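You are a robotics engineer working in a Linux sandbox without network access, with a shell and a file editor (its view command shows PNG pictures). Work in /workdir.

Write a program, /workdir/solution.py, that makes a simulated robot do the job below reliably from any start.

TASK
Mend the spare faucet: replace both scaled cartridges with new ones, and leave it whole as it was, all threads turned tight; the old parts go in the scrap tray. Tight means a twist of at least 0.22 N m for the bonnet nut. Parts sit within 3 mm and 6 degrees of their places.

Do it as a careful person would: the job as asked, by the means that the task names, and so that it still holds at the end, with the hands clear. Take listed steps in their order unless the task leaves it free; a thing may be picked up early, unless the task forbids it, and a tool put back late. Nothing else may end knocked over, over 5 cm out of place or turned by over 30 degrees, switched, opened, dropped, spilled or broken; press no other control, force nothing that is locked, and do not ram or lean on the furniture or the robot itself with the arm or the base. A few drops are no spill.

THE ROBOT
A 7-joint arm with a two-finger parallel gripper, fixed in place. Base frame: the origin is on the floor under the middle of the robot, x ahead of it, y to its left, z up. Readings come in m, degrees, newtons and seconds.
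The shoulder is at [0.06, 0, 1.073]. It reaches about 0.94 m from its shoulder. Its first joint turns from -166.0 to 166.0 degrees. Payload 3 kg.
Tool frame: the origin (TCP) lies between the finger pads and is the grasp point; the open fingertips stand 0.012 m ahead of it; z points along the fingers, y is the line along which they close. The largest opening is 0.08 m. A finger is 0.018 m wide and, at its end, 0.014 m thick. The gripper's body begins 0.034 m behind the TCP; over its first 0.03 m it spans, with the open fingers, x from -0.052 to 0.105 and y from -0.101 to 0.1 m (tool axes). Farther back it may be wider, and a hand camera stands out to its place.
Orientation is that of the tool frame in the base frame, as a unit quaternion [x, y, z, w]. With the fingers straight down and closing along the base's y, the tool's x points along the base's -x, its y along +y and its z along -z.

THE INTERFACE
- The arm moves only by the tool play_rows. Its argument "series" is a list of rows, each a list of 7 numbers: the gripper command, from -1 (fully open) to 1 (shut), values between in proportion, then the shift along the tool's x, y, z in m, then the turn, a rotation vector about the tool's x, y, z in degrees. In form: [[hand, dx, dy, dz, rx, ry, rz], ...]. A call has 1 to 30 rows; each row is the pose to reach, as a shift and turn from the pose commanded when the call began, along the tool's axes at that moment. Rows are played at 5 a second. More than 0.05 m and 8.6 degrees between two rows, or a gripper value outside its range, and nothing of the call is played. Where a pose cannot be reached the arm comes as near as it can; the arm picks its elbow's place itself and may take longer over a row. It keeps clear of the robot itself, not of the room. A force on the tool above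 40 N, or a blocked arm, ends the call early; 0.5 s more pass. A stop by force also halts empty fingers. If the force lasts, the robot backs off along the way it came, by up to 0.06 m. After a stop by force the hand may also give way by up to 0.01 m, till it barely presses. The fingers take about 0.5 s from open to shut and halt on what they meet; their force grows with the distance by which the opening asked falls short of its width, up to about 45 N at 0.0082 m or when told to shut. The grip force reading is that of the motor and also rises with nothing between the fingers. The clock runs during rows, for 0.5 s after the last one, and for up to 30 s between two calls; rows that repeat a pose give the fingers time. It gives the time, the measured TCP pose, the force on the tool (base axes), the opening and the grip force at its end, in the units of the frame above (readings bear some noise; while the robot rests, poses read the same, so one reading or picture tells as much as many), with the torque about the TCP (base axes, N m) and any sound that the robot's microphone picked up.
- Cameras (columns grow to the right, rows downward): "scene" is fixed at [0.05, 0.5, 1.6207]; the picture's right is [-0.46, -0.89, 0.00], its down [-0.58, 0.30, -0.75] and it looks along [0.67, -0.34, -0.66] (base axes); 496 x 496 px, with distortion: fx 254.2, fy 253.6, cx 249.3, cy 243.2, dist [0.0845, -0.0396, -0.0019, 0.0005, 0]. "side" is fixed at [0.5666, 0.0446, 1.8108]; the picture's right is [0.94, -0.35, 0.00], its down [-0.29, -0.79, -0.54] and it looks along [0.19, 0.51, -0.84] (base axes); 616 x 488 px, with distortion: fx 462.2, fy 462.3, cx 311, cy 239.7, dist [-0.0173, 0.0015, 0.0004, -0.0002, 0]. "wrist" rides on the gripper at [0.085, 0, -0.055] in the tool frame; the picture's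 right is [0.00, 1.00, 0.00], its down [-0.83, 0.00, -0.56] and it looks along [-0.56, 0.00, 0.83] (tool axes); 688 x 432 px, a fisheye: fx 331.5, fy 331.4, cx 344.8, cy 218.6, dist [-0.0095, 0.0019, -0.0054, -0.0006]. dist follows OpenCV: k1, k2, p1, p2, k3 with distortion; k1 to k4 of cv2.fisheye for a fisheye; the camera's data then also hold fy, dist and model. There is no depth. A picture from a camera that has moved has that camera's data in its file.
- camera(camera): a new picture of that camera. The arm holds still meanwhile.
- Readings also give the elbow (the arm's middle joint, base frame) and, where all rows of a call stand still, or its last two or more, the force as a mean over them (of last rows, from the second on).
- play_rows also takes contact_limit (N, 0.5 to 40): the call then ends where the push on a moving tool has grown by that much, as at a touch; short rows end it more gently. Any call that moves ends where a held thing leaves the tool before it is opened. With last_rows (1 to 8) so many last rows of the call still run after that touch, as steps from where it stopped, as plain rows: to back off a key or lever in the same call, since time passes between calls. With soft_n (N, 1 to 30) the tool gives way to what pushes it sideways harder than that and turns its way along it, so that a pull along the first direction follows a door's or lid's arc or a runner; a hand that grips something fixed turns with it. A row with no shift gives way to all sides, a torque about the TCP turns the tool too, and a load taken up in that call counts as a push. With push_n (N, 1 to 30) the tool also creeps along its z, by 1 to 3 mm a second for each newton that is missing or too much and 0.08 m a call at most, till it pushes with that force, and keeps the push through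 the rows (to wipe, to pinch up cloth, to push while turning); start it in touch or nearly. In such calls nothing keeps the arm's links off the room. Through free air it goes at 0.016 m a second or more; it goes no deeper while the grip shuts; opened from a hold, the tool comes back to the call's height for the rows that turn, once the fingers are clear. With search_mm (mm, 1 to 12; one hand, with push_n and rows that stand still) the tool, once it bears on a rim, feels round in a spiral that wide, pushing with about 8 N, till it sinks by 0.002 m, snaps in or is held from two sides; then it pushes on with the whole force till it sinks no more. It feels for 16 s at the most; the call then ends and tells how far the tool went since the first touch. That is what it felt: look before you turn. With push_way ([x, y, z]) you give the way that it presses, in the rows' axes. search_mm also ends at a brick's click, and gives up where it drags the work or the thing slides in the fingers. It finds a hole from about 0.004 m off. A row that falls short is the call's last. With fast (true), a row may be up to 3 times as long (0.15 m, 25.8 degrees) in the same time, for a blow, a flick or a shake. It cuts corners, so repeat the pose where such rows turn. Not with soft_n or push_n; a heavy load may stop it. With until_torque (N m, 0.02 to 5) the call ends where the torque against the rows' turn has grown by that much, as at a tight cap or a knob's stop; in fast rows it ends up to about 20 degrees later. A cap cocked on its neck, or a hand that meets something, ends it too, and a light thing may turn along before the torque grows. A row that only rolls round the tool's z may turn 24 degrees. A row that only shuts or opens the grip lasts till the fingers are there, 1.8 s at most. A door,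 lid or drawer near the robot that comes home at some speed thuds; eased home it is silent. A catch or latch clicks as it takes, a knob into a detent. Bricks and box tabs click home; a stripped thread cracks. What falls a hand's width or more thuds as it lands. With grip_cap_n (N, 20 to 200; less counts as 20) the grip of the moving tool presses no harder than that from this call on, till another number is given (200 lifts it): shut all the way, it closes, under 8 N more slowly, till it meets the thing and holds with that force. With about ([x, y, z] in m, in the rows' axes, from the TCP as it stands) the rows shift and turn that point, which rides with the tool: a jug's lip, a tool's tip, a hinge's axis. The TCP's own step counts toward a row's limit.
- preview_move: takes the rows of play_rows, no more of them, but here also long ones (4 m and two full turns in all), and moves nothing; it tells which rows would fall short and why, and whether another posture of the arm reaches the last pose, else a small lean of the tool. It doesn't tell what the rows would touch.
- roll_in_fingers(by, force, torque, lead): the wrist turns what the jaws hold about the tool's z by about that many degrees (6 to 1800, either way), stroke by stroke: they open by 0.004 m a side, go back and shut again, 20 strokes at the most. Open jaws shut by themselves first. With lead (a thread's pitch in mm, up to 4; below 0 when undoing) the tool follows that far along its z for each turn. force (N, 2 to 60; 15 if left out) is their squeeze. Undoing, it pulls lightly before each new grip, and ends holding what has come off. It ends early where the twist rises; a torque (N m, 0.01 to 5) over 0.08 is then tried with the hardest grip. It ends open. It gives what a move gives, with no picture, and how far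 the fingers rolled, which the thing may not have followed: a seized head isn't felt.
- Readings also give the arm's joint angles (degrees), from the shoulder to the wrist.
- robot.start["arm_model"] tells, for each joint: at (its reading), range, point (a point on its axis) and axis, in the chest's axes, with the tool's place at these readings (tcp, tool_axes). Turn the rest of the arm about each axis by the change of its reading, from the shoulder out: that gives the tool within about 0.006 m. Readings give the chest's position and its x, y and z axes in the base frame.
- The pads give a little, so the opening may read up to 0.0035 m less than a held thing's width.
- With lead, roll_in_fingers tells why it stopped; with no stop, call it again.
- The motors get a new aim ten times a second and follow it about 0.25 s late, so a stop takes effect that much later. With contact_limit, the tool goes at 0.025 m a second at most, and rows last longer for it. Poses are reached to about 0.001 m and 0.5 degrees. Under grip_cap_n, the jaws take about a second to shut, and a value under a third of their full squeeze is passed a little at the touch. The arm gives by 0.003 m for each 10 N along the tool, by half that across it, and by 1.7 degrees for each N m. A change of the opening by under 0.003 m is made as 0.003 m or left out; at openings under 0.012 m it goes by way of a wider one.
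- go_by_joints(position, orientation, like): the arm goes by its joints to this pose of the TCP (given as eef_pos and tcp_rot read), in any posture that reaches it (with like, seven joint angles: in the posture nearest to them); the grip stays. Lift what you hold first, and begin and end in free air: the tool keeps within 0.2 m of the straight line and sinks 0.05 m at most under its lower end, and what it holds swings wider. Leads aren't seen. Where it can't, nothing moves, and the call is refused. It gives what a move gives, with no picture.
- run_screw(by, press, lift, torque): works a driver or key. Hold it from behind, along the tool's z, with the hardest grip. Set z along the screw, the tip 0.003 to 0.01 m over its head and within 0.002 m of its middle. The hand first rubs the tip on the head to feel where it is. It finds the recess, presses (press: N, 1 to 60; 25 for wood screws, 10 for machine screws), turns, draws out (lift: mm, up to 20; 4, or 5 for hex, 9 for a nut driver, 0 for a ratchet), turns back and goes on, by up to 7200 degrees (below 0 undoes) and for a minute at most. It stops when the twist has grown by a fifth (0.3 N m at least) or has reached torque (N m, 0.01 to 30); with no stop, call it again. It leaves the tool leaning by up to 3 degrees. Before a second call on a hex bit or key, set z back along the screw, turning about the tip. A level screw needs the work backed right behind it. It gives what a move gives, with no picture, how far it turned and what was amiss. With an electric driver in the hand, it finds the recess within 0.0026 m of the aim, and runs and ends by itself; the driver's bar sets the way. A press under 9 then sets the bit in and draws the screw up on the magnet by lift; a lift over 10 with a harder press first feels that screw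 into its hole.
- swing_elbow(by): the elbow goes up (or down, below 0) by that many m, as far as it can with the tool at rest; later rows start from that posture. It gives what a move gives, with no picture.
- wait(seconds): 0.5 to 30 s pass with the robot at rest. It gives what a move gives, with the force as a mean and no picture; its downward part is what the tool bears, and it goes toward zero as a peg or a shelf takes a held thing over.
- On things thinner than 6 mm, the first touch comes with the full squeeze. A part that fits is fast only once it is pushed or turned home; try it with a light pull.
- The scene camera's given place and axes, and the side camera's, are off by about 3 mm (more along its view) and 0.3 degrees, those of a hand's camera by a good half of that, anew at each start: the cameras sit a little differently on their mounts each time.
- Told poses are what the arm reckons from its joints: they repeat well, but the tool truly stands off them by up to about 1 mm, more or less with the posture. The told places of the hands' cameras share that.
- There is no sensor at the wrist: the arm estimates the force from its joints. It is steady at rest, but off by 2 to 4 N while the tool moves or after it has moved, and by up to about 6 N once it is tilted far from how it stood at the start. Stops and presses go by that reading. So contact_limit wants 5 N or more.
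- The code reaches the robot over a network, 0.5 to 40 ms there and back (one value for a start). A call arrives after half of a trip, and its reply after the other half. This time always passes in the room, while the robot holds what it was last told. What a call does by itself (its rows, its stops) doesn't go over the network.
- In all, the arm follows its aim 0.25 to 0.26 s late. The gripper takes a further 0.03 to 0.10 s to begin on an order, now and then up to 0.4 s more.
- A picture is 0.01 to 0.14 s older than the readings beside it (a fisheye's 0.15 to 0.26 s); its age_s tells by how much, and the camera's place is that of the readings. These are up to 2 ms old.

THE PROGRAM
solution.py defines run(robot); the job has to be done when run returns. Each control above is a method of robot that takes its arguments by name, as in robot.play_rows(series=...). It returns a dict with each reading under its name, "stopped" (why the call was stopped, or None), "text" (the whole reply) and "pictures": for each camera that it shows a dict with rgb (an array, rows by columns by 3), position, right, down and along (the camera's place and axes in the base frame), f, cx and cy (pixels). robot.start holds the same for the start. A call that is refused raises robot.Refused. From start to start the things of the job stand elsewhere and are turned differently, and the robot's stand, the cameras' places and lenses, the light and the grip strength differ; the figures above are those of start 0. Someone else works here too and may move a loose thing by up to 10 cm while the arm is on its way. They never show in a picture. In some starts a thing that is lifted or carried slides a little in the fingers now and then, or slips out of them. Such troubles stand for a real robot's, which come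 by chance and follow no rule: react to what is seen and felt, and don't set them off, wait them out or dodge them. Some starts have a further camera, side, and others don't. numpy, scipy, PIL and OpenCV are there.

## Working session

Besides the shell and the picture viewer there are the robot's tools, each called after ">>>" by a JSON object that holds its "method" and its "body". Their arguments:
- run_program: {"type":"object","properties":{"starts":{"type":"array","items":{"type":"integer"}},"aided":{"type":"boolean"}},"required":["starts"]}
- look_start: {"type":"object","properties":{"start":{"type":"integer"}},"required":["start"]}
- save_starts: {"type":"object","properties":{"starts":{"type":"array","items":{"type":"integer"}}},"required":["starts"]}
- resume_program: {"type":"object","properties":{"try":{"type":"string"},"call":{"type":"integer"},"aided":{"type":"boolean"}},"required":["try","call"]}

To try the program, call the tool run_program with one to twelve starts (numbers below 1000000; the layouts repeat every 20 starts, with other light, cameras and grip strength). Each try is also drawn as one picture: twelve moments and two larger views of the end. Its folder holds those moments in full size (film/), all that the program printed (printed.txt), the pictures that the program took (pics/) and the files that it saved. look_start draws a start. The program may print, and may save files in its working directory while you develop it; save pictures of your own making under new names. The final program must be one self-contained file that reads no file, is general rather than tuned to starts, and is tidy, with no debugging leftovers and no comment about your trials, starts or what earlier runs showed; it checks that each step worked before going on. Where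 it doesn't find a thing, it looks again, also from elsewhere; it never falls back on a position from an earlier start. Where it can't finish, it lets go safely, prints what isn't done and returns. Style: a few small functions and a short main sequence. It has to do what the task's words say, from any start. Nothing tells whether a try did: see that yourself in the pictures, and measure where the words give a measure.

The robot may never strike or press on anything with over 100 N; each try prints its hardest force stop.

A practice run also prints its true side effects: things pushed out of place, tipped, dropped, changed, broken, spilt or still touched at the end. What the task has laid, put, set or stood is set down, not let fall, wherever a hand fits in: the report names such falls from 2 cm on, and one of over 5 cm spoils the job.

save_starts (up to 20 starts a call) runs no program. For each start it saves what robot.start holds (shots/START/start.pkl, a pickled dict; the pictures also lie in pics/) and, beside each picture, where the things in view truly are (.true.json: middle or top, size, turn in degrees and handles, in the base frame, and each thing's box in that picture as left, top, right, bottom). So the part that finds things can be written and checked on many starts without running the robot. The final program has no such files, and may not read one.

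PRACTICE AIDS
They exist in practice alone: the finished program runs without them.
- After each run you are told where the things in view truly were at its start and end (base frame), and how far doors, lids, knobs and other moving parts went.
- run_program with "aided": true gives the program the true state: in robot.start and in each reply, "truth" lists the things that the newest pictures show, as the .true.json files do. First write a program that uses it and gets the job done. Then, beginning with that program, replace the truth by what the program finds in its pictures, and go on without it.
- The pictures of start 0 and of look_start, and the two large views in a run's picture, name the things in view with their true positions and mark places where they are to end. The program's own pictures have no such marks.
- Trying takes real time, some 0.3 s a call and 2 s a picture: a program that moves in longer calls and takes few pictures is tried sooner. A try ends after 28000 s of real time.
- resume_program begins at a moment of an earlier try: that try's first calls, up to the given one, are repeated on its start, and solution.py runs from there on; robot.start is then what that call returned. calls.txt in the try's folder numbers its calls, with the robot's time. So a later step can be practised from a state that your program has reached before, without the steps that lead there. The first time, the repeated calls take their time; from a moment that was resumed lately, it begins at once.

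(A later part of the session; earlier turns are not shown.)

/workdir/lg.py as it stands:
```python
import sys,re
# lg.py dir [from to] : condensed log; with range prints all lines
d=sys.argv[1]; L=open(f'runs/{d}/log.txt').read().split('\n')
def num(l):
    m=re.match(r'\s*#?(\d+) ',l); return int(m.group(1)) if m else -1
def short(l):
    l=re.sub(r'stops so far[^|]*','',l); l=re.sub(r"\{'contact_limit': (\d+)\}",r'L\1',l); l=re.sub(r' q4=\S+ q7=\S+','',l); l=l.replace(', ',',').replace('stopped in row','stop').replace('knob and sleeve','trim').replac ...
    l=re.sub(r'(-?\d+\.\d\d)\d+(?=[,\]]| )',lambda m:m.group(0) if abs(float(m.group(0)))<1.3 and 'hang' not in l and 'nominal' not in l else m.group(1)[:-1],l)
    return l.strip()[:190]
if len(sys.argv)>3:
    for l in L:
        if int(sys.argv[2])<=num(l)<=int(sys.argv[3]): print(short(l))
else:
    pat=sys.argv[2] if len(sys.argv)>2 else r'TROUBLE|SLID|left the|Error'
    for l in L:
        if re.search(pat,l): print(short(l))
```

>>> {"method": "run_program", "body": {"starts": [400,411,413,414,402,409,415,416,417,418,419,412]}}

```text
start 400: the program ran to its end; ended at 1017 s after 502 calls; force stops 0; side effects: none; picture: runs/038_start400/film.png
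truly, at the start (base frame, m): spare faucet middle [0.606, 0.457, 0.919], turned -86.0 degrees; brass cartridge middle [0.648, 0.632, 0.9], turned -70.0 degrees; trim sleeve middle [0.629, 0.534, 0.928], turned -86.0 degrees; brass cartridge middle [0.701, 0.651, 0.9], turned -70.0 degrees; trim sleeve middle [0.641, 0.385, 0.928], turned -86.0 degrees; hot knob middle [0.629, 0.534, 0.968], turned -86.0 degrees; cold knob middle [0.641, 0.385, 0.968], turned -86.0 degrees; scrap tray top [0.636, 0.237, 0.864], turned -103.0 degrees; scrap tray middle [0.636, 0.237, 0.872], turned -103.0 degrees
truly, at the end (base frame, m): spare faucet middle [0.605, 0.457, 0.919], turned -86.0 degrees; brass cartridge middle [0.64, 0.385, 0.94], turned -71.0 degrees; trim sleeve middle [0.628, 0.533, 0.928], turned -89.0 degrees; brass cartridge middle [0.628, 0.534, 0.94], turned -69.0 degrees; trim sleeve middle [0.64, 0.386, 0.928], turned -84.0 degrees; hot knob middle [0.629, 0.534, 0.968], turned -86.0 degrees; cold knob middle [0.64, 0.385, 0.968], turned -82.0 degrees; scaled cartridge middle [0.638, 0.235, 0.898], turned -86.0 degrees; scaled cartridge middle [0.598, 0.242, 0.898], turned -1.0 degrees; scrap tray top [0.636, 0.237, 0.864], turned -103.0 degrees; scrap tray middle [0.636, 0.237, 0.872], turned -103.0 degrees; glass blending bowl middle [0.812, 0.372, 0.885], turned -90.0 degrees; salt crock middle [0.818, 0.235, 0.898], turned -90.0 degrees; vitamin tablet middle [0.776, 0.574, 0.867], turned -90.0 degrees; tablet press middle [0.85, 0.48, 0.886], turned -90.0 degrees; tablet press lever middle [0.943, 0.48, 1.017], turned to 95.0 degrees (shut 0.0, open 95.0)
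truly, parts that move: tablet press lever turns from 0 (shut) to 95 (open) degrees: 95 at the start, 95 to 95 on the way, 95 at the end; top right bench drawer slides from 0 (shut) to 359 (open) mm: 0 at the start, 0 to 0 on the way, 0 at the end; saturday morning lid turns from 0 (shut) to 110 (open) degrees: -0 at the start, -0 to -0 on the way, -0 at the end; friday morning lid turns from 0 (shut) to 110 (open) degrees: -0 at the start, -0 to -0 on the way, -0 at the end; thursday morning lid turns from 0 (shut) to 110 (open) degrees: -0 at the start, -0 to -0 on the way, -0 at the end
Trouble with the scaled cartridge: the scrap tray is not to be seen.
Both cartridges are replaced.
cpu 194

start 411: the program ran to its end; ended at 887 s after 452 calls; force stops 0; side effects: none; picture: runs/038_start411/film.png
truly, at the start (base frame, m): spare faucet middle [0.593, 0.445, 0.919], turned -94.0 degrees; brass cartridge middle [0.53, 0.648, 0.894], turned -114.0 degrees; trim sleeve middle [0.628, 0.518, 0.928], turned -94.0 degrees; brass cartridge middle [0.694, 0.66, 0.9], turned -111.0 degrees; trim sleeve middle [0.618, 0.368, 0.928], turned -94.0 degrees; hot knob middle [0.628, 0.518, 0.968], turned -94.0 degrees; cold knob middle [0.618, 0.368, 0.968], turned -94.0 degrees; scrap tray top [0.574, 0.223, 0.864], turned -89.0 degrees; scrap tray middle [0.574, 0.223, 0.872], turned -89.0 degrees
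truly, at the end (base frame, m): spare faucet middle [0.591, 0.444, 0.919], turned -95.0 degrees; brass cartridge middle [0.614, 0.367, 0.94], turned -116.0 degrees; trim sleeve middle [0.627, 0.517, 0.928], turned -95.0 degrees; brass cartridge middle [0.627, 0.516, 0.94], turned -120.0 degrees; trim sleeve middle [0.615, 0.367, 0.928], turned -92.0 degrees; hot knob middle [0.627, 0.516, 0.968], turned -95.0 degrees; cold knob middle [0.614, 0.367, 0.968], turned -90.0 degrees; scaled cartridge middle [0.578, 0.213, 0.898], turned -34.0 degrees; scaled cartridge middle [0.623, 0.212, 0.898], turned -173.0 degrees; scrap tray top [0.574, 0.223, 0.864], turned -89.0 degrees; scrap tray middle [0.574, 0.223, 0.872], turned -89.0 degrees; glass blending bowl middle [0.812, 0.372, 0.885], turned -90.0 degrees; salt crock middle [0.818, 0.235, 0.898], turned -90.0 degrees; vitamin tablet middle [0.776, 0.574, 0.867], turned -90.0 degrees; tablet press middle [0.85, 0.48, 0.886], turned -90.0 degrees; calcium tablet middle [0.804, 0.574, 0.867], turned -90.0 degrees
truly, parts that move: tablet press lever turns from 0 (shut) to 95 (open) degrees: 95 at the start, 95 to 95 on the way, 95 at the end; top right bench drawer slides from 0 (shut) to 359 (open) mm: 0 at the start, 0 to 0 on the way, 0 at the end; saturday morning lid turns from 0 (shut) to 110 (open) degrees: -0 at the start, -0 to -0 on the way, -0 at the end; friday morning lid turns from 0 (shut) to 110 (open) degrees: -0 at the start, -0 to -0 on the way, -0 at the end; thursday morning lid turns from 0 (shut) to 110 (open) degrees: -0 at the start, -0 to -0 on the way, -0 at the end
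Both cartridges are replaced.
cpu 124

start 413: the program ran to its end; ended at 928 s after 464 calls; force stops 0; side effects: none; picture: runs/038_start413/film.png
truly, at the start (base frame, m): spare faucet middle [0.596, 0.455, 0.919], turned -77.0 degrees; brass cartridge middle [0.631, 0.695, 0.9], turned -98.0 degrees; trim sleeve middle [0.608, 0.534, 0.928], turned -77.0 degrees; brass cartridge middle [0.572, 0.649, 0.894], turned 2.0 degrees; trim sleeve middle [0.643, 0.388, 0.928], turned -77.0 degrees; hot knob middle [0.608, 0.534, 0.968], turned -77.0 degrees; cold knob middle [0.643, 0.388, 0.968], turned -77.0 degrees; scrap tray top [0.596, 0.243, 0.864], turned -91.0 degrees
truly, at the end (base frame, m): spare faucet middle [0.596, 0.456, 0.919], turned -77.0 degrees; brass cartridge middle [0.608, 0.535, 0.94], turned -100.0 degrees; trim sleeve middle [0.608, 0.536, 0.928], turned -77.0 degrees; brass cartridge middle [0.643, 0.39, 0.94], turned -3.0 degrees; trim sleeve middle [0.643, 0.391, 0.928], turned -76.0 degrees; hot knob middle [0.608, 0.535, 0.968], turned -77.0 degrees; cold knob middle [0.642, 0.389, 0.968], turned -76.0 degrees; scaled cartridge middle [0.6, 0.234, 0.898], turned -76.0 degrees; scaled cartridge middle [0.556, 0.243, 0.898], turned -21.0 degrees; scrap tray top [0.596, 0.243, 0.864], turned -91.0 degrees; glass blending bowl middle [0.812, 0.372, 0.885], turned -90.0 degrees; scrap tray middle [0.596, 0.243, 0.872], turned -91.0 degrees; salt crock middle [0.818, 0.235, 0.898], turned -90.0 degrees; vitamin tablet middle [0.776, 0.574, 0.867], turned -90.0 degrees; tablet press middle [0.85, 0.48, 0.886], turned -90.0 degrees; tablet press lever middle [0.943, 0.48, 1.017], turned to 95.0 degrees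 (shut 0.0, open 95.0)
truly, parts that move: tablet press lever turns from 0 (shut) to 95 (open) degrees: 95 at the start, 95 to 95 on the way, 95 at the end; top right bench drawer slides from 0 (shut) to 359 (open) mm: 0 at the start, 0 to 0 on the way, 0 at the end; saturday morning lid turns from 0 (shut) to 110 (open) degrees: -0 at the start, -0 to -0 on the way, -0 at the end; friday morning lid turns from 0 (shut) to 110 (open) degrees: -0 at the start, -0 to -0 on the way, -0 at the end; thursday morning lid turns from 0 (shut) to 110 (open) degrees: -0 at the start, -0 to -0 on the way, -0 at the end; wednesday morning lid turns from 0 (shut) to 110 (open) degrees: -0 at the start, -0 to -0 on the way, -0 at the end; tuesday morning lid turns from 0 (shut) to 110 (open) degrees: -0 at the start, -0 to -0 on the way, -0 at the end
Both cartridges are replaced.
cpu 121

start 414: the program ran to its end; ended at 890 s after 443 calls; force stops 0; side effects: none; picture: runs/038_start414/film.png
truly, at the start (base frame, m): spare faucet middle [0.565, 0.457, 0.919], turned -73.0 degrees; brass cartridge middle [0.494, 0.672, 0.894], turned -77.0 degrees; trim sleeve middle [0.572, 0.537, 0.928], turned -73.0 degrees; brass cartridge middle [0.679, 0.653, 0.894], turned -16.0 degrees; trim sleeve middle [0.616, 0.394, 0.928], turned -73.0 degrees; hot knob middle [0.572, 0.537, 0.968], turned -73.0 degrees; cold knob middle [0.616, 0.394, 0.968], turned -73.0 degrees; scrap tray top [0.565, 0.233, 0.864], turned -94.0 degrees
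truly, at the end (base frame, m): spare faucet middle [0.566, 0.457, 0.919], turned -73.0 degrees; brass cartridge middle [0.616, 0.394, 0.94], turned -79.0 degrees; trim sleeve middle [0.574, 0.538, 0.928], turned -73.0 degrees; brass cartridge middle [0.573, 0.538, 0.94], turned -18.0 degrees; trim sleeve middle [0.616, 0.394, 0.928], turned -72.0 degrees; hot knob middle [0.573, 0.537, 0.968], turned -73.0 degrees; cold knob middle [0.616, 0.394, 0.968], turned -74.0 degrees; scaled cartridge middle [0.569, 0.228, 0.898], turned -41.0 degrees; scaled cartridge middle [0.532, 0.228, 0.898], turned -134.0 degrees; scrap tray top [0.565, 0.233, 0.864], turned -94.0 degrees; glass blending bowl middle [0.762, 0.372, 0.885], turned -90.0 degrees; scrap tray middle [0.565, 0.233, 0.872], turned -94.0 degrees; salt crock middle [0.768, 0.235, 0.898], turned -90.0 degrees; tablet press middle [0.8, 0.48, 0.886], turned -90.0 degrees; vitamin tablet middle [0.726, 0.574, 0.867], turned -90.0 degrees; tablet press lever middle [0.893, 0.48, 1.017], turned to 95.0 degrees (shut 0.0, open 95.0)
truly, parts that move: tablet press lever turns from 0 (shut) to 95 (open) degrees: 95 at the start, 95 to 95 on the way, 95 at the end; makeup mirror head turns from 0 (shut) to 35 (open) degrees: -0 at the start, -0 to -0 on the way, -0 at the end; saturday morning lid turns from 0 (shut) to 110 (open) degrees: -0 at the start, -0 to -0 on the way, -0 at the end; friday morning lid turns from 0 (shut) to 110 (open) degrees: -0 at the start, -0 to -0 on the way, -0 at the end; top right bench drawer slides from 0 (shut) to 359 (open) mm: 0 at the start, 0 to 0 on the way, 0 at the end; thursday morning lid turns from 0 (shut) to 110 (open) degrees: -0 at the start, -0 to -0 on the way,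 -0 at the end; wednesday morning lid turns from 0 (shut) to 110 (open) degrees: -0 at the start, -0 to -0 on the way, -0 at the end
Both cartridges are replaced.
cpu 116

start 402: the program ran to its end; ended at 942 s after 489 calls; force stops 0; side effects: none; picture: runs/038_start402/film.png
truly, at the start (base frame, m): spare faucet middle [0.459, 0.497, 0.919], turned -95.0 degrees; brass cartridge middle [0.58, 0.725, 0.894], turned 117.0 degrees; trim sleeve middle [0.495, 0.569, 0.928], turned -95.0 degrees; brass cartridge middle [0.351, 0.663, 0.894], turned 19.0 degrees; trim sleeve middle [0.481, 0.42, 0.928], turned -95.0 degrees; hot knob middle [0.495, 0.569, 0.968], turned -95.0 degrees; cold knob middle [0.481, 0.42, 0.968], turned -95.0 degrees; scrap tray top [0.478, 0.272, 0.864], turned -92.0 degrees
truly, at the end (base frame, m): spare faucet middle [0.459, 0.498, 0.919], turned -96.0 degrees; brass cartridge middle [0.481, 0.421, 0.94], turned 141.0 degrees; trim sleeve middle [0.496, 0.569, 0.928], turned -94.0 degrees; brass cartridge middle [0.495, 0.57, 0.94], turned 17.0 degrees; trim sleeve middle [0.482, 0.421, 0.928], turned -95.0 degrees; hot knob middle [0.496, 0.57, 0.968], turned -95.0 degrees; cold knob middle [0.481, 0.42, 0.968], turned -94.0 degrees; scaled cartridge middle [0.473, 0.28, 0.898], turned -92.0 degrees; scaled cartridge middle [0.509, 0.258, 0.898], turned -40.0 degrees; scrap tray top [0.478, 0.272, 0.864], turned -92.0 degrees; scrap tray middle [0.478, 0.272, 0.872], turned -92.0 degrees; glass blending bowl middle [0.662, 0.422, 0.885], turned -90.0 degrees; salt crock middle [0.668, 0.285, 0.898], turned -90.0 degrees; tablet press middle [0.7, 0.53, 0.886], turned -90.0 degrees; vitamin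 tablet middle [0.626, 0.624, 0.867], turned -90.0 degrees; tablet press lever middle [0.793, 0.53, 1.017], turned to 95.0 degrees (shut 0.0, open 95.0)
truly, parts that move: tablet press lever turns from 0 (shut) to 95 (open) degrees: 95 at the start, 95 to 95 on the way, 95 at the end; saturday morning lid turns from 0 (shut) to 110 (open) degrees: -0 at the start, -0 to -0 on the way, -0 at the end; top right bench drawer slides from 0 (shut) to 359 (open) mm: 0 at the start, 0 to 0 on the way, 0 at the end; friday morning lid turns from 0 (shut) to 110 (open) degrees: -0 at the start, -0 to -0 on the way, -0 at the end; thursday morning lid turns from 0 (shut) to 110 (open) degrees: -0 at the start, -0 to -0 on the way, -0 at the end
Trouble with the scaled cartridge: the scrap tray is not to be seen.
Both cartridges are replaced.
cpu 172

start 409: the program ran to its end; ended at 851 s after 439 calls; force stops 0; side effects: none; picture: runs/038_start409/film.png
truly, at the start (base frame, m): spare faucet middle [0.518, 0.367, 0.919], turned -86.0 degrees; brass cartridge middle [0.546, 0.557, 0.9], turned -66.0 degrees; trim sleeve middle [0.543, 0.443, 0.928], turned -86.0 degrees; brass cartridge middle [0.441, 0.585, 0.894], turned 159.0 degrees; trim sleeve middle [0.553, 0.294, 0.928], turned -86.0 degrees; hot knob middle [0.543, 0.443, 0.968], turned -86.0 degrees; cold knob middle [0.553, 0.294, 0.968], turned -86.0 degrees; scrap tray top [0.51, 0.157, 0.864], turned -82.0 degrees; scrap tray middle [0.51, 0.157, 0.872], turned -82.0 degrees; glass blending bowl middle [0.712, 0.272, 0.885], turned -90.0 degrees; cartridge holder middle [0.571, 0.568, 0.871], turned -66.0 degrees; vitamin tablet middle [0.676, 0.474, 0.867], turned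 -90.0 degrees; vitamin tablet middle [0.676, 0.502, 0.867], turned -90.0 degrees; calcium tablet middle [0.704, 0.474, 0.867], turned -90.0 degrees; tablet dish middle [0.69, 0.5, 0.868], turned -90.0 degrees; vitamin tablet middle [0.676, 0.53, 0.867], turned -90.0 degrees
truly, at the end (base frame, m): spare faucet middle [0.518, 0.367, 0.919], turned -86.0 degrees; brass cartridge middle [0.542, 0.445, 0.94], turned -66.0 degrees; trim sleeve middle [0.542, 0.444, 0.928], turned -86.0 degrees; brass cartridge middle [0.553, 0.295, 0.94], turned 162.0 degrees; trim sleeve middle [0.553, 0.296, 0.928], turned -86.0 degrees; hot knob middle [0.542, 0.444, 0.968], turned -86.0 degrees; cold knob middle [0.552, 0.295, 0.968], turned -87.0 degrees; scaled cartridge middle [0.51, 0.153, 0.898], turned -42.0 degrees; scaled cartridge middle [0.555, 0.154, 0.898], turned -153.0 degrees; scrap tray top [0.51, 0.157, 0.864], turned -82.0 degrees; glass blending bowl middle [0.712, 0.272, 0.885], turned -90.0 degrees; scrap tray middle [0.51, 0.157, 0.872], turned -82.0 degrees; salt crock middle [0.718, 0.135, 0.898], turned -90.0 degrees; vitamin tablet middle [0.676, 0.474, 0.867], turned -90.0 degrees; tablet press middle [0.75, 0.38, 0.886], turned -90.0 degrees; tablet press lever middle [0.843, 0.38, 1.017], turned to 95.0 degrees (shut 0.0, open 95.0)
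truly, parts that move: tablet press lever turns from 0 (shut) to 95 (open) degrees: 95 at the start, 95 to 95 on the way, 95 at the end; saturday morning lid turns from 0 (shut) to 110 (open) degrees: -0 at the start, -0 to -0 on the way, -0 at the end; friday morning lid turns from 0 (shut) to 110 (open) degrees: -0 at the start, -0 to -0 on the way, -0 at the end; top right bench drawer slides from 0 (shut) to 359 (open) mm: 0 at the start, 0 to 0 on the way, 0 at the end; thursday morning lid turns from 0 (shut) to 110 (open) degrees: -0 at the start, -0 to -0 on the way, -0 at the end; wednesday morning lid turns from 0 (shut) to 110 (open) degrees: -0 at the start, -0 to -0 on the way, -0 at the end
Both cartridges are replaced.
cpu 118

start 415: the program ran to its end; ended at 847 s after 434 calls; force stops 0; side effects: none; picture: runs/038_start415/film.png
truly, at the start (base frame, m): spare faucet middle [0.562, 0.344, 0.919], turned -90.0 degrees; brass cartridge middle [0.517, 0.544, 0.894], turned 34.0 degrees; trim sleeve middle [0.592, 0.419, 0.928], turned -90.0 degrees; brass cartridge middle [0.466, 0.582, 0.894], turned -33.0 degrees; trim sleeve middle [0.591, 0.269, 0.928], turned -90.0 degrees; hot knob middle [0.592, 0.419, 0.968], turned -90.0 degrees; cold knob middle [0.591, 0.269, 0.968], turned -90.0 degrees; scrap tray top [0.517, 0.126, 0.864], turned -84.0 degrees; scrap tray middle [0.517, 0.126, 0.872], turned -84.0 degrees
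truly, at the end (base frame, m): spare faucet middle [0.563, 0.344, 0.919], turned -90.0 degrees; brass cartridge middle [0.593, 0.418, 0.94], turned 37.0 degrees; trim sleeve middle [0.594, 0.418, 0.928], turned -91.0 degrees; brass cartridge middle [0.592, 0.268, 0.94], turned -32.0 degrees; trim sleeve middle [0.591, 0.269, 0.928], turned -90.0 degrees; hot knob middle [0.593, 0.418, 0.968], turned -90.0 degrees; cold knob middle [0.592, 0.268, 0.968], turned -87.0 degrees; scaled cartridge middle [0.525, 0.122, 0.898], turned -88.0 degrees; scaled cartridge middle [0.48, 0.115, 0.898], turned -139.0 degrees; scrap tray top [0.517, 0.126, 0.864], turned -84.0 degrees; glass blending bowl middle [0.762, 0.272, 0.885], turned -90.0 degrees; scrap tray middle [0.517, 0.126, 0.872], turned -84.0 degrees; salt crock middle [0.768, 0.135, 0.898], turned -90.0 degrees; tablet press middle [0.8, 0.38, 0.886], turned -90.0 degrees; tablet press lever middle [0.893, 0.38, 1.017], turned to 95.0 degrees (shut 0.0, open 95.0); calcium tablet middle [0.754, 0.474, 0.867], turned -90.0 degrees
truly, parts that move: tablet press lever turns from 0 (shut) to 95 (open) degrees: 95 at the start, 95 to 95 on the way, 95 at the end; saturday morning lid turns from 0 (shut) to 110 (open) degrees: -0 at the start, -0 to -0 on the way, -0 at the end; friday morning lid turns from 0 (shut) to 110 (open) degrees: -0 at the start, -0 to -0 on the way, -0 at the end; top right bench drawer slides from 0 (shut) to 359 (open) mm: 0 at the start, 0 to 0 on the way, 0 at the end; thursday morning lid turns from 0 (shut) to 110 (open) degrees: -0 at the start, -0 to -0 on the way, -0 at the end; wednesday morning lid turns from 0 (shut) to 110 (open) degrees: -0 at the start, -0 to -0 on the way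, -0 at the end
Both cartridges are replaced.
cpu 116

start 416: the program ran to its end; ended at 839 s after 428 calls; force stops 1, the hardest at 40 N; side effects: none; picture: runs/038_start416/film.png
truly, at the start (base frame, m): spare faucet middle [0.568, 0.462, 0.919], turned -102.0 degrees; brass cartridge middle [0.596, 0.647, 0.9], turned -78.0 degrees; trim sleeve middle [0.613, 0.529, 0.928], turned -102.0 degrees; brass cartridge middle [0.468, 0.678, 0.894], turned -6.0 degrees; trim sleeve middle [0.582, 0.382, 0.928], turned -102.0 degrees; hot knob middle [0.613, 0.529, 0.968], turned -102.0 degrees; cold knob middle [0.582, 0.382, 0.968], turned -102.0 degrees; scrap tray top [0.566, 0.238, 0.864], turned -90.0 degrees; scrap tray middle [0.566, 0.238, 0.872], turned -90.0 degrees; salt crock middle [0.768, 0.235, 0.898], turned -90.0 degrees
truly, at the end (base frame, m): spare faucet middle [0.569, 0.461, 0.919], turned -102.0 degrees; brass cartridge middle [0.614, 0.529, 0.94], turned -52.0 degrees; trim sleeve middle [0.614, 0.529, 0.928], turned -101.0 degrees; brass cartridge middle [0.583, 0.382, 0.94], turned -6.0 degrees; trim sleeve middle [0.583, 0.382, 0.928], turned -101.0 degrees; hot knob middle [0.613, 0.529, 0.968], turned -101.0 degrees; cold knob middle [0.583, 0.382, 0.968], turned -101.0 degrees; scaled cartridge middle [0.57, 0.234, 0.898], turned -56.0 degrees; scaled cartridge middle [0.623, 0.218, 0.898], turned -90.0 degrees; scrap tray top [0.566, 0.238, 0.864], turned -90.0 degrees; scrap tray middle [0.566, 0.238, 0.872], turned -90.0 degrees; glass blending bowl middle [0.762, 0.372, 0.885], turned -90.0 degrees; salt crock middle [0.768, 0.235, 0.898], turned -90.0 degrees; vitamin tablet middle [0.726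, 0.574, 0.867], turned -90.0 degrees; tablet press middle [0.8, 0.48, 0.886], turned -90.0 degrees; calcium tablet middle [0.754, 0.574, 0.867], turned -90.0 degrees
truly, parts that move: tablet press lever turns from 0 (shut) to 95 (open) degrees: 95 at the start, 95 to 95 on the way, 95 at the end; saturday morning lid turns from 0 (shut) to 110 (open) degrees: -0 at the start, -0 to -0 on the way, -0 at the end; friday morning lid turns from 0 (shut) to 110 (open) degrees: -0 at the start, -0 to -0 on the way, -0 at the end; top right bench drawer slides from 0 (shut) to 359 (open) mm: 0 at the start, 0 to 0 on the way, 0 at the end; thursday morning lid turns from 0 (shut) to 110 (open) degrees: -0 at the start, -0 to -0 on the way, -0 at the end; wednesday morning lid turns from 0 (shut) to 110 (open) degrees: -0 at the start, -0 to -0 on the way, -0 at the end
Both cartridges are replaced.
cpu 118

start 417: the program ran to its end; ended at 831 s after 423 calls; force stops 0; side effects: none; picture: runs/038_start417/film.png
truly, at the start (base frame, m): spare faucet middle [0.523, 0.46, 0.919], turned -92.0 degrees; brass cartridge middle [0.526, 0.644, 0.9], turned -105.0 degrees; trim sleeve middle [0.555, 0.534, 0.928], turned -92.0 degrees; brass cartridge middle [0.654, 0.339, 0.894], turned 147.0 degrees; trim sleeve middle [0.551, 0.384, 0.928], turned -92.0 degrees; hot knob middle [0.555, 0.534, 0.968], turned -92.0 degrees; cold knob middle [0.551, 0.384, 0.968], turned -92.0 degrees; scrap tray top [0.608, 0.229, 0.864], turned -86.0 degrees
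truly, at the end (base frame, m): spare faucet middle [0.524, 0.46, 0.919], turned -92.0 degrees; brass cartridge middle [0.556, 0.534, 0.94], turned -131.0 degrees; trim sleeve middle [0.557, 0.534, 0.928], turned -89.0 degrees; brass cartridge middle [0.551, 0.384, 0.94], turned 147.0 degrees; trim sleeve middle [0.551, 0.383, 0.928], turned -96.0 degrees; hot knob middle [0.556, 0.534, 0.968], turned -88.0 degrees; cold knob middle [0.551, 0.384, 0.968], turned -91.0 degrees; scaled cartridge middle [0.608, 0.227, 0.898], turned -47.0 degrees; scaled cartridge middle [0.661, 0.235, 0.898], turned -175.0 degrees; scrap tray top [0.608, 0.229, 0.864], turned -86.0 degrees; scrap tray middle [0.608, 0.229, 0.872], turned -86.0 degrees; glass blending bowl middle [0.762, 0.372, 0.885], turned -90.0 degrees; salt crock middle [0.768, 0.235, 0.898], turned -90.0 degrees; cartridge holder middle [0.553, 0.637, 0.871], turned -105.0 degrees; tablet press middle [0.8, 0.48, 0.886], turned -90.0 degrees; calcium tablet middle [0.754, 0.574, 0.867], turned -90.0 degrees
truly, parts that move: tablet press lever turns from 0 (shut) to 95 (open) degrees: 95 at the start, 95 to 95 on the way, 95 at the end; saturday morning lid turns from 0 (shut) to 110 (open) degrees: -0 at the start, -0 to -0 on the way, -0 at the end; friday morning lid turns from 0 (shut) to 110 (open) degrees: -0 at the start, -0 to -0 on the way, -0 at the end; top right bench drawer slides from 0 (shut) to 359 (open) mm: 0 at the start, 0 to 0 on the way, 0 at the end; thursday morning lid turns from 0 (shut) to 110 (open) degrees: -0 at the start, -0 to -0 on the way, -0 at the end
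Both cartridges are replaced.
cpu 122

start 418: the program ran to its end; ended at 1241 s after 595 calls; force stops 0; side effects: none; picture: runs/038_start418/film.png
truly, at the start (base frame, m): spare faucet middle [0.475, 0.342, 0.919], turned -91.0 degrees; brass cartridge middle [0.439, 0.527, 0.894], turned 126.0 degrees; trim sleeve middle [0.506, 0.417, 0.928], turned -91.0 degrees; brass cartridge middle [0.623, 0.443, 0.894], turned -165.0 degrees; trim sleeve middle [0.503, 0.267, 0.928], turned -91.0 degrees; hot knob middle [0.506, 0.417, 0.968], turned -91.0 degrees; cold knob middle [0.503, 0.267, 0.968], turned -91.0 degrees; scrap tray top [0.47, 0.13, 0.864], turned -80.0 degrees
truly, at the end (base frame, m): spare faucet middle [0.467, 0.361, 0.919], turned -88.0 degrees; brass cartridge middle [0.439, 0.527, 0.894], turned 126.0 degrees; trim sleeve middle [0.493, 0.437, 0.928], turned -55.0 degrees; brass cartridge middle [0.494, 0.437, 0.94], turned -162.0 degrees; trim sleeve middle [0.499, 0.287, 0.928], turned -88.0 degrees; hot knob middle [0.494, 0.437, 0.968], turned -57.0 degrees; cold knob middle [0.499, 0.287, 0.968], turned -88.0 degrees; scaled cartridge middle [0.479, 0.13, 0.898], turned -89.0 degrees; scrap tray top [0.47, 0.13, 0.864], turned -80.0 degrees; scrap tray middle [0.47, 0.13, 0.872], turned -80.0 degrees; glass blending bowl middle [0.712, 0.272, 0.885], turned -90.0 degrees; cartridge holder middle [0.555, 0.545, 0.871], turned -90.0 degrees; vitamin tablet middle [0.676, 0.474, 0.867], turned -90.0 degrees; vitamin tablet middle [0.676, 0.502, 0.867], turned -90.0 degrees; salt crock middle [0.718, 0.135, 0.898], turned -90.0 degrees; calcium tablet middle [0.704, 0.474, 0.867], turned -90.0 degrees
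truly, parts that move: saturday morning lid turns from 0 (shut) to 110 (open) degrees: -0 at the start, -0 to -0 on the way, -0 at the end; friday morning lid turns from 0 (shut) to 110 (open) degrees: -0 at the start, -0 to -0 on the way, -0 at the end; top right bench drawer slides from 0 (shut) to 359 (open) mm: 0 at the start, 0 to 0 on the way, 0 at the end; tablet press lever turns from 0 (shut) to 95 (open) degrees: 95 at the start, 95 to 95 on the way, 95 at the end
Trouble with the bonnet nut: the bonnet nut does not go on.
Trouble with the bonnet nut: the hand was held up on its way.
Trouble with the bonnet nut: the part slipped out of the fingers.
Trouble with the cold knob and sleeve: the cold knob and sleeve is not where it was.
Trouble with the sleeve: the sleeve is not where it was.
Trouble with the sleeve: the sleeve is not where it was.
Trouble with the sleeve: the hand has no room at the sleeve.
Trouble with the sleeve: the hand has no room at the sleeve.
Trouble with the sleeve: the hand has no room at the sleeve.
Trouble with the sleeve: the hand has no room at the sleeve.
Not mended: the cold side, because the sleeve could not be dealt with.
cpu 784

start 419: the program ran to its end; ended at 835 s after 434 calls; force stops 0; side effects: none; picture: runs/038_start419/film.png
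truly, at the start (base frame, m): spare faucet middle [0.456, 0.489, 0.919], turned -90.0 degrees; brass cartridge middle [0.59, 0.61, 0.894], turned 154.0 degrees; trim sleeve middle [0.486, 0.563, 0.928], turned -90.0 degrees; brass cartridge middle [0.535, 0.643, 0.894], turned 95.0 degrees; trim sleeve middle [0.485, 0.413, 0.928], turned -90.0 degrees; hot knob middle [0.486, 0.563, 0.968], turned -90.0 degrees; cold knob middle [0.485, 0.413, 0.968], turned -90.0 degrees; scrap tray top [0.474, 0.269, 0.864], turned -92.0 degrees
truly, at the end (base frame, m): spare faucet middle [0.457, 0.488, 0.919], turned -91.0 degrees; brass cartridge middle [0.486, 0.413, 0.94], turned 154.0 degrees; trim sleeve middle [0.488, 0.563, 0.928], turned -90.0 degrees; brass cartridge middle [0.488, 0.563, 0.94], turned 93.0 degrees; trim sleeve middle [0.485, 0.413, 0.928], turned -91.0 degrees; hot knob middle [0.488, 0.563, 0.968], turned -90.0 degrees; cold knob middle [0.486, 0.413, 0.968], turned -91.0 degrees; scaled cartridge middle [0.489, 0.266, 0.898], turned -88.0 degrees; scaled cartridge middle [0.449, 0.25, 0.898], turned -123.0 degrees; scrap tray top [0.474, 0.269, 0.864], turned -92.0 degrees; scrap tray middle [0.474, 0.269, 0.872], turned -92.0 degrees; glass blending bowl middle [0.712, 0.422, 0.885], turned -90.0 degrees; salt crock middle [0.718, 0.285, 0.898], turned -90.0 degrees; vitamin tablet middle [0.676, 0.624, 0.867], turned -90.0 degrees; cartridge holder middle [0.555, 0.695, 0.871], turned -90.0 degrees; tablet press middle [0.75, 0.53, 0.886], turned -90.0 degrees
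truly, parts that move: top right bench drawer slides from 0 (shut) to 359 (open) mm: 0 at the start, 0 to 0 on the way, 0 at the end; saturday morning lid turns from 0 (shut) to 110 (open) degrees: -0 at the start, -0 to -0 on the way, -0 at the end; friday morning lid turns from 0 (shut) to 110 (open) degrees: -0 at the start, -0 to -0 on the way, -0 at the end
Both cartridges are replaced.
cpu 122

start 412: the program ran to its end; ended at 855 s after 434 calls; force stops 0; side effects: none; picture: runs/038_start412/film.png
truly, at the start (base frame, m): spare faucet middle [0.433, 0.504, 0.919], turned -84.0 degrees; brass cartridge middle [0.498, 0.692, 0.9], turned -96.0 degrees; trim sleeve middle [0.454, 0.582, 0.928], turned -84.0 degrees; brass cartridge middle [0.57, 0.381, 0.894], turned -172.0 degrees; trim sleeve middle [0.471, 0.433, 0.928], turned -84.0 degrees; hot knob middle [0.454, 0.582, 0.968], turned -84.0 degrees; cold knob middle [0.471, 0.433, 0.968], turned -84.0 degrees; scrap tray top [0.436, 0.29, 0.864], turned -98.0 degrees
truly, at the end (base frame, m): spare faucet middle [0.433, 0.504, 0.919], turned -84.0 degrees; brass cartridge middle [0.455, 0.582, 0.94], turned -97.0 degrees; trim sleeve middle [0.455, 0.583, 0.928], turned -82.0 degrees; brass cartridge middle [0.471, 0.433, 0.94], turned -175.0 degrees; trim sleeve middle [0.47, 0.433, 0.928], turned -89.0 degrees; hot knob middle [0.454, 0.582, 0.968], turned -82.0 degrees; cold knob middle [0.47, 0.433, 0.968], turned -84.0 degrees; scaled cartridge middle [0.444, 0.289, 0.898], turned -79.0 degrees; scaled cartridge middle [0.487, 0.288, 0.898], turned 4.0 degrees; scrap tray top [0.436, 0.29, 0.864], turned -98.0 degrees; scrap tray middle [0.436, 0.29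, 0.872], turned -98.0 degrees; glass blending bowl middle [0.662, 0.422, 0.885], turned -90.0 degrees; salt crock middle [0.668, 0.285, 0.898], turned -90.0 degrees; vitamin tablet middle [0.626, 0.624, 0.867], turned -90.0 degrees; tablet press middle [0.7, 0.53, 0.886], turned -90.0 degrees; cartridge holder middle [0.526, 0.689, 0.871], turned -96.0 degrees
truly, parts that move: saturday morning lid turns from 0 (shut) to 110 (open) degrees: -0 at the start, -0 to -0 on the way, -0 at the end; friday morning lid turns from 0 (shut) to 110 (open) degrees: -0 at the start, -0 to -0 on the way, -0 at the end; tablet press lever turns from 0 (shut) to 95 (open) degrees: 95 at the start, 95 to 95 on the way, 95 at the end; top right bench drawer slides from 0 (shut) to 359 (open) mm: 0 at the start, 0 to 0 on the way, 0 at the end
Both cartridges are replaced.
cpu 118
```

```bash
cd /workdir; cp -r src src_038; for d in runs/038_*; do n=$(basename $d); echo "== $n"; python3 lg.py $n 'turned|tight|#.* top |SLID|felt|hazard' | sed -E 's/^#[0-9]+ \[[0-9]+\] //' | cut -c1-110 | tr '\n' '|' | cut -c1-700; echo; done
```

```text
== 038_start400
hazard 0.0547|hazard 0.1175|top new 0.0003|felt [-1.2528,1.4,5.8]|wind 0.135 [0.415,0.575] tight|turned 1084.5 [0.11,0.38,0.19]|top hot trim 0.0|top new 0.0003|felt [-1.1078,1.5,5.4]|wind 0.155 [0.255,0.345,0.395,0.395,0.355,0.335,0.475] tight|turned 1092.1 [0.19,0.33,0.21]|top cold trim -0.0002|

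== 038_start402
hazard 0.0356|hazard 0.0549|top new 0.0023|top new 0.0006|hazard 0.051|wind 0.11 [0.1,0.05,0.16,0.08,0.01,0.31,0.18,0.26,0.51,0.71] tight|turned 1100.2 [-0.38,0.3,0.32]|top hot trim -0.0001|top new 0.0001|wind 0.18 [0.38,0.66] tight|turned 1090.8 [-0.25,0.58,0.33]|top cold trim -0.0004|

== 038_start409
top new 0.0004|wind -0.09 [0.25,0.35,0.45,0.56] tight|turned 1096.9 [0.07,-0.24,-0.07]|top hot trim 0.0|top new 0.0002|felt [-1.1533,1.1828,5.6]|wind -0.085 [0.225,0.415,0.485] tight|turned 1098.5 [0.07,-0.33,-0.17]|top cold trim -0.0002|

== 038_start411
hazard 0.0118|top new 0.0003|hazard 0.141|wind -0.07 [0.52,0.63] tight|turned 1094.0 [-0.1,0.09,0.05]|top hot trim 0.0001|top new 0.0004|felt [-3.2,-0.9813,5.6]|wind -0.13 [0.33,0.3,0.23,0.15,0.18,0.18,0.25,0.13,-0.01,0.0,0.02,0.1,0.16,0.56] tight|turned 1088.13 [-0.04,0.08,-0.06]|top cold trim -0.0001|

== 038_start412
top new 0.0006|wind -0.055 [0.425,0.525] tight|turned 1088.2 [-0.07,-0.43,0.02]|top hot trim -0.0002|top new 0.0005|wind -0.08 [0.12,0.2,0.44,0.25,0.48,0.5] tight|turned 1091.3 [-0.1,0.17,-0.15]|top cold trim -0.0|

== 038_start413
top new 0.0002|hazard 0.0204|felt [-1.0745,1.6,5.5]|wind 0.03 [0.25,0.27,0.18,0.16,0.11,0.02,0.24,0.37,0.5] tight|turned 1101.15 [0.2,-0.03,-0.12]|top hot trim -0.0002|top new 0.0002|felt [-2.3,1.7,5.8]|wind 0.025 [0.145,0.185,0.375,0.315,0.565] tight|turned 1089.5 [0.22,-0.17,-0.07]|top cold trim -0.0001|

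== 038_start414
top new 0.0002|wind -0.01 [0.22,0.32,0.34,0.54] tight|turned 1090.2 [0.05,0.02,-0.01]|top hot trim -0.0003|top new 0.0021|top new 0.0005|wind 0.05 [0.32,0.33,0.23,0.19,0.12,0.14,0.17,0.11,0.08,0.37,0.55] tight|turned 1111.5 [-0.24,0.11,-0.05]|top cold trim -0.0002|

== 038_start415
top new 0.0007|wind 0.05 [0.01,0.43,0.52] tight|turned 1086.9 [0.15,-0.01,-0.05]|top hot trim 0.0002|top new 0.0007|wind 0.03 [0.6] tight|turned 1106.9 [0.02,-0.03,0.26]|top cold trim 0.0002|

== 038_start416
top new 0.0006|wind -0.05 [0.46,0.51] tight|turned 1098.4 [0.28,-0.09,-0.03]|top hot trim -0.0001|top new 0.0005|wind -0.01 [0.14,0.27,0.09,-0.01,-0.1,-0.11,-0.08,0.1,0.21,0.27,0.31,0.44,0.49] tight|turned 1112.4 [0.04,0.07,-0.07]|top cold trim 0.0|

== 038_start417
top new 0.0005|wind 0.11 [0.26,0.25,0.39,0.46] tight|turned 1094.8 [-0.04,0.24,0.04]|top hot trim -0.0002|top new 0.0002|wind 0.05 [0.28,0.13,0.21,0.07,0.27,0.27,0.11,-0.12,0.18,0.29,0.36,0.44,0.53] tight|turned 1114.8 [0.01,-0.11,0.13]|top cold trim -0.0003|

== 038_start418
hazard 0.0589|top new 0.0007|felt [0.1418,1.0625,8.9]|hazard 0.0346|felt [-0.3332,0.9625,9.1]|hazard 0.0345|felt [0.3524,1.9,8.6]|hazard 0.0339|felt [-4.5,-0.2473,9.0]|hazard 0.0778|felt [-0.5029,1.3,7.4]|hazard 0.0344|felt [-5.0,0.5794,7.9]|hazard 0.0312|SLID|wind 0.11 [0.36,0.55] tight|turned 1098.6 [0.11,0.32,0.15]|top hot trim 0.0|hazard 0.019|hazard 0.019|

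== 038_start419
hazard 0.0108|top new 0.0006|wind 0.0 [0.34,0.44,0.54] tight|turned 1095.6 [0.14,0.02,-0.03]|top hot trim -0.0002|top new 0.0006|wind -0.02 [0.13,0.14,0.26,0.21,0.21,0.18,0.19,0.09,0.07,-0.09,-0.07,0.2,0.39,0.5] tight|turned 1111.8 [0.0,0.39,0.09]|top cold trim -0.0001|
```

```bash
cd /workdir; python3 lg.py 038_start418 'TROUBLE|SLID|spot|grip |see |gap|found|felt|hang|stroke|turned| top ' | cut -c1-165 | sed -n '22,110p'
```

```text
#125 [271] grip new [0.6222,0.443,0.9167,38.2,0.0] 5 part [0.6222,0.443,0.8597,0.0,0.0]
#129 [288] see new [0.6221,0.4426,0.8597,0.0,0.0] moved [-0.1875,-0.4375] match 0.5776
#135 [294] hang new [-1.3,0.1,0.8,0.25] 0.5 0.5154
#137 [298] hang new [-0.8,0.1,0.8,0.1] 0.5 0.5274
#137 [298] see valve body [0.5063,0.4164,0.9057,0.0,0.0] moved [-0.3125,-0.25] match 0.5892
#140 [304] gap [0.1873,-0.1646,17.2]
#150 [322] top new 0.0007
#150 [322] grip bonnet nut [0.615,0.2725,0.8857,165.6,0.0] 5 part [0.615,0.2725,0.8597,165.6,0.0]
#154 [331] see bonnet nut [0.6134,0.2725,0.8597,165.6,0.0] moved [-1.6,0.0] match 0.646
#160 [338] hang bonnet nut [1.9,0.1,-1.8,0.6] 1.2 1.2097
#163 [344] hang bonnet nut [1.9,0.5,1.4,0.25] 0.9 0.9625
#163 [344] see valve body [0.5062,0.4166,0.9057,0.0,0.0] moved [-0.0625,0.1875] match 0.5414
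#167 [352] gap [0.1418,1.0625,8.9]
#168 [356] felt [0.1418,1.0625,8.9]
#171 [359] hang bonnet nut [1.75,0.4,1.6,2.25] 0.9 0.9153
#171 [359] see valve body [0.5061,0.4171,0.9057,0.0,0.0] moved [-0.125,0.5] match 0.5831
#175 [366] gap [-0.3332,0.9625,9.1]
#176 [370] felt [-0.3332,0.9625,9.1]
#179 [374] hang bonnet nut [1.9,0.5,1.6,3.0] 0.9 0.9187
#179 [374] see valve body [0.5057,0.419,0.9057,0.0,0.0] moved [-0.4375,1.8] match 0.5465
#183 [381] gap [0.7524,0.1098,12.8]
#184 [387] felt [0.3524,1.9,8.6]
#187 [390] hang bonnet nut [1.6,0.4,1.6,2.1] 0.8 0.8949
#187 [390] see valve body [0.5065,0.4188,0.9057,0.0,0.0] moved [0.8125,-0.1875] match 0.5393
#191 [397] gap [0.1438,-0.8473,9.2]
#192 [414] felt [-4.5,-0.2473,9.0]
#194 [416] TROUBLE offer bonnet nut the bonnet nut does not go on
#194 [416] spot bonnet nut [0.615,0.3325,0.8597,199.63,-0.4692] room 5 t0
#197 [431] hang bonnet nut [1.8,0.3,1.3,1.0] 0.9 0.9618
#201 [437] gap [0.8061,0.3735,3.4]
#229 [470] found bonnet nut [0.6181,0.333,0.8597,199.6,0.0,1.0292] [0.6175,0.3333,0.8608,0.0,0.0,1.0275] [0.6155,0.3333,0.8634,0.0,180.0,0.7373] [0.6138,0.3338,0.860
#229 [470] grip bonnet nut [0.6181,0.333,0.8857,199.6,0.0] 5 part [0.6181,0.333,0.8597,199.6,0.0]
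#232 [505] see bonnet nut [0.6158,0.3328,0.8597,199.6,0.0] moved [-2.3,-0.1875] match 0.7286
#238 [511] hang bonnet nut [1.8,0.0,-1.9,0.3] 1.0 1.0592
#241 [517] hang bonnet nut [1.9,0.1,-0.1,0.3] 1.0 1.028
#241 [517] see valve body [0.4998,0.4201,0.9057,0.0,0.0] moved [-6.6,1.3] match 0.5353
#243 [518] hang bonnet nut [2.0,0.3,-0.25,0.25] 1.0 1.0696
#243 [518] see valve body [0.5,0.42,0.9057,0.0,0.0] moved [0.1875,-0.125] match 0.5563
#247 [526] gap [-0.5029,1.2169,7.4]
#248 [530] felt [-0.5029,1.3,7.4]
#251 [532] hang bonnet nut [1.8,0.4,0.6,2.8] 0.9 0.9501
#251 [532] see valve body [0.4994,0.4204,0.9057,0.0,0.0] moved [-0.625,0.4375] match 0.5641
#255 [540] gap [0.1221,0.3794,9.0]
#256 [557] felt [-5.0,0.5794,7.9]
#258 [559] TROUBLE offer bonnet nut the hand was held up on its way
#258 [559] spot bonnet nut [0.615,0.3325,0.8597,199.5,0.1128] room 5 t0
#261 [572] hang bonnet nut [3.1,-0.3,4.1,11.6] 0.5 0.3678
#261 [572] SLID
#264 [577] gap [0.2625,0.3352,2.9]
#292 [610] found bonnet nut [0.6163,0.3328,0.8597,199.3,0.0,1.0138] [0.6148,0.333,0.8619,0.0,0.0,1.0128] [0.6148,0.333,0.8623,0.0,180.0,0.7284] [0.6148,0.3328,0.8556
#292 [610] grip bonnet nut [0.6163,0.3328,0.8857,199.3,0.0] 5 part [0.6163,0.3328,0.8597,199.3,0.0]
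#295 [645] see bonnet nut [0.6137,0.3323,0.8597,199.3,0.0] moved [-2.5,-0.5] match 0.7376
#300 [651] TROUBLE lift bonnet nut the part slipped out of the fingers
#328 [684] found bonnet nut [0.625,0.3398,0.8608,0.0,0.0,1.0042] [0.6232,0.3398,0.8634,0.0,180.0,0.7058] [0.6233,0.3398,0.8578,-5.25,90.0,0.5713] [0.6233,0.3398,0.85
#328 [684] grip bonnet nut [0.625,0.3398,0.8857,199.3,0.0] 4 part [0.625,0.3398,0.8597,0.0,0.0]
#331 [717] see bonnet nut [0.6234,0.3391,0.8597,0.0,0.0] moved [-1.6,-0.625] match 0.8213
#338 [724] hang bonnet nut [1.75,0.1,-1.75,0.5] 1.0 1.0033
#340 [730] hang bonnet nut [1.9,0.6,-1.9,0.25] 1.0 1.024
#340 [730] see valve body [0.4933,0.4364,0.9057,0.0,0.0] moved [-6.0,16.0] match 0.6101
#342 [732] hang bonnet nut [1.5,0.1,-1.8,0.3] 1.0 1.0064
#342 [732] see valve body [0.4927,0.4367,0.9057,0.0,0.0] moved [-0.625,0.25] match 0.6056
#345 [738] gap [0.3327,0.6461,5.6]
#396 [827] turned 1098.6 [0.11,0.32,0.15]
#398 [829] grip hot trim [0.405,0.4675,0.9072,-57.0,15.0] 4 part [0.405,0.4675,0.8597,-2.0,0.0]
#402 [839] see hot trim [0.4056,0.4673,0.8597,-2.0,0.0] moved [0.5625,-0.1875] match 0.674
#409 [848] hang hot trim [-0.8,0.1,1.0,0.75] 0.5 0.544
#411 [854] hang hot trim [-0.3,0.5,1.5,-0.5] 0.5 0.505
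#411 [854] see bonnet nut [0.494,0.4373,0.9177,98.1,0.0] moved [1.25,0.5625] match 0.5206
#414 [861] gap [-0.0922,0.8804,0.1]
#423 [874] top hot trim 0.0
#423 [874] grip cold trim [0.5025,0.2668,0.9532,31.0,0.0] 5 part [0.5025,0.2668,0.9057,0.0,0.0]
#426 [878] see cold trim [0.4943,0.2812,0.9057,0.0,0.0] moved [-8.25,14.3] match 0.1564
#426 [878] TROUBLE grasp cold trim the cold trim is not where it was
#453 [906] found cold trim [0.4933,0.2913,0.8918,0.0,0.0,0.2479]
#453 [906] found sleeve [0.4853,0.3925,0.9184,93.0,90.0,0.3514] [0.4863,0.3928,0.9158,273.0,90.0,0.3454] [0.487,0.3485,0.8974,274.5,90.0,0.2763] [0.5103,0.2773,0.923
#453 [906] found cold knob [0.4952,0.2372,0.8529,77.25,90.0,0.3253] [0.467,0.2215,0.8619,91.5,90.0,0.2948] [0.4868,0.2463,0.8634,256.5,90.0,0.2783] [0.4915,0.2405,0.
#453 [906] grip sleeve [0.4885,0.4067,0.9422,93.0,-25.0] 1 part [0.4853,0.3925,0.9184,93.0,90.0]
#456 [939] see sleeve [0.4868,0.4069,0.9184,80.25,90.0] moved [1.5,14.3] match 0.1509
#456 [939] TROUBLE grasp sleeve the sleeve is not where it was
#483 [968] found sleeve [0.4854,0.3927,0.9184,92.75,90.0,0.3528] [0.4863,0.3928,0.9158,273.0,90.0,0.3445] [0.4855,0.3928,0.9181,93.0,90.0,0.3407] [0.4875,0.3462,0.90
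#483 [968] grip sleeve [0.4887,0.4069,0.9422,92.75,-25.0] 1 part [0.4854,0.3927,0.9184,92.75,90.0]
#486 [1001] see sleeve [0.4871,0.4086,0.9184,79.75,90.0] moved [1.75,15.9] match 0.161
#486 [1001] TROUBLE grasp sleeve the sleeve is not where it was
#513 [1029] found sleeve [0.4856,0.3926,0.9184,92.0,90.0,0.3561] [0.4853,0.3925,0.9192,91.5,90.0,0.3388] [0.4863,0.3928,0.9162,272.25,90.0,0.3214] [0.4833,0.346,0.91
#513 [1029] grip sleeve [0.4851,0.4066,0.9422,-268.0,60.0] 0 part [0.4856,0.3926,0.9184,92.0,90.0]
#513 [1029] TROUBLE grasp sleeve the hand has no room at the sleeve
#540 [1089] found sleeve [0.4854,0.3928,0.9184,92.5,90.0,0.3727] [0.4855,0.393,0.9181,93.0,90.0,0.3601] [0.4865,0.393,0.9154,272.25,90.0,0.348] [0.487,0.3462,0.9008,
#540 [1089] grip sleeve [0.4848,0.4068,0.9422,-267.5,60.0] 0 part [0.4854,0.3928,0.9184,92.5,90.0]
#540 [1089] TROUBLE grasp sleeve the hand has no room at the sleeve
```

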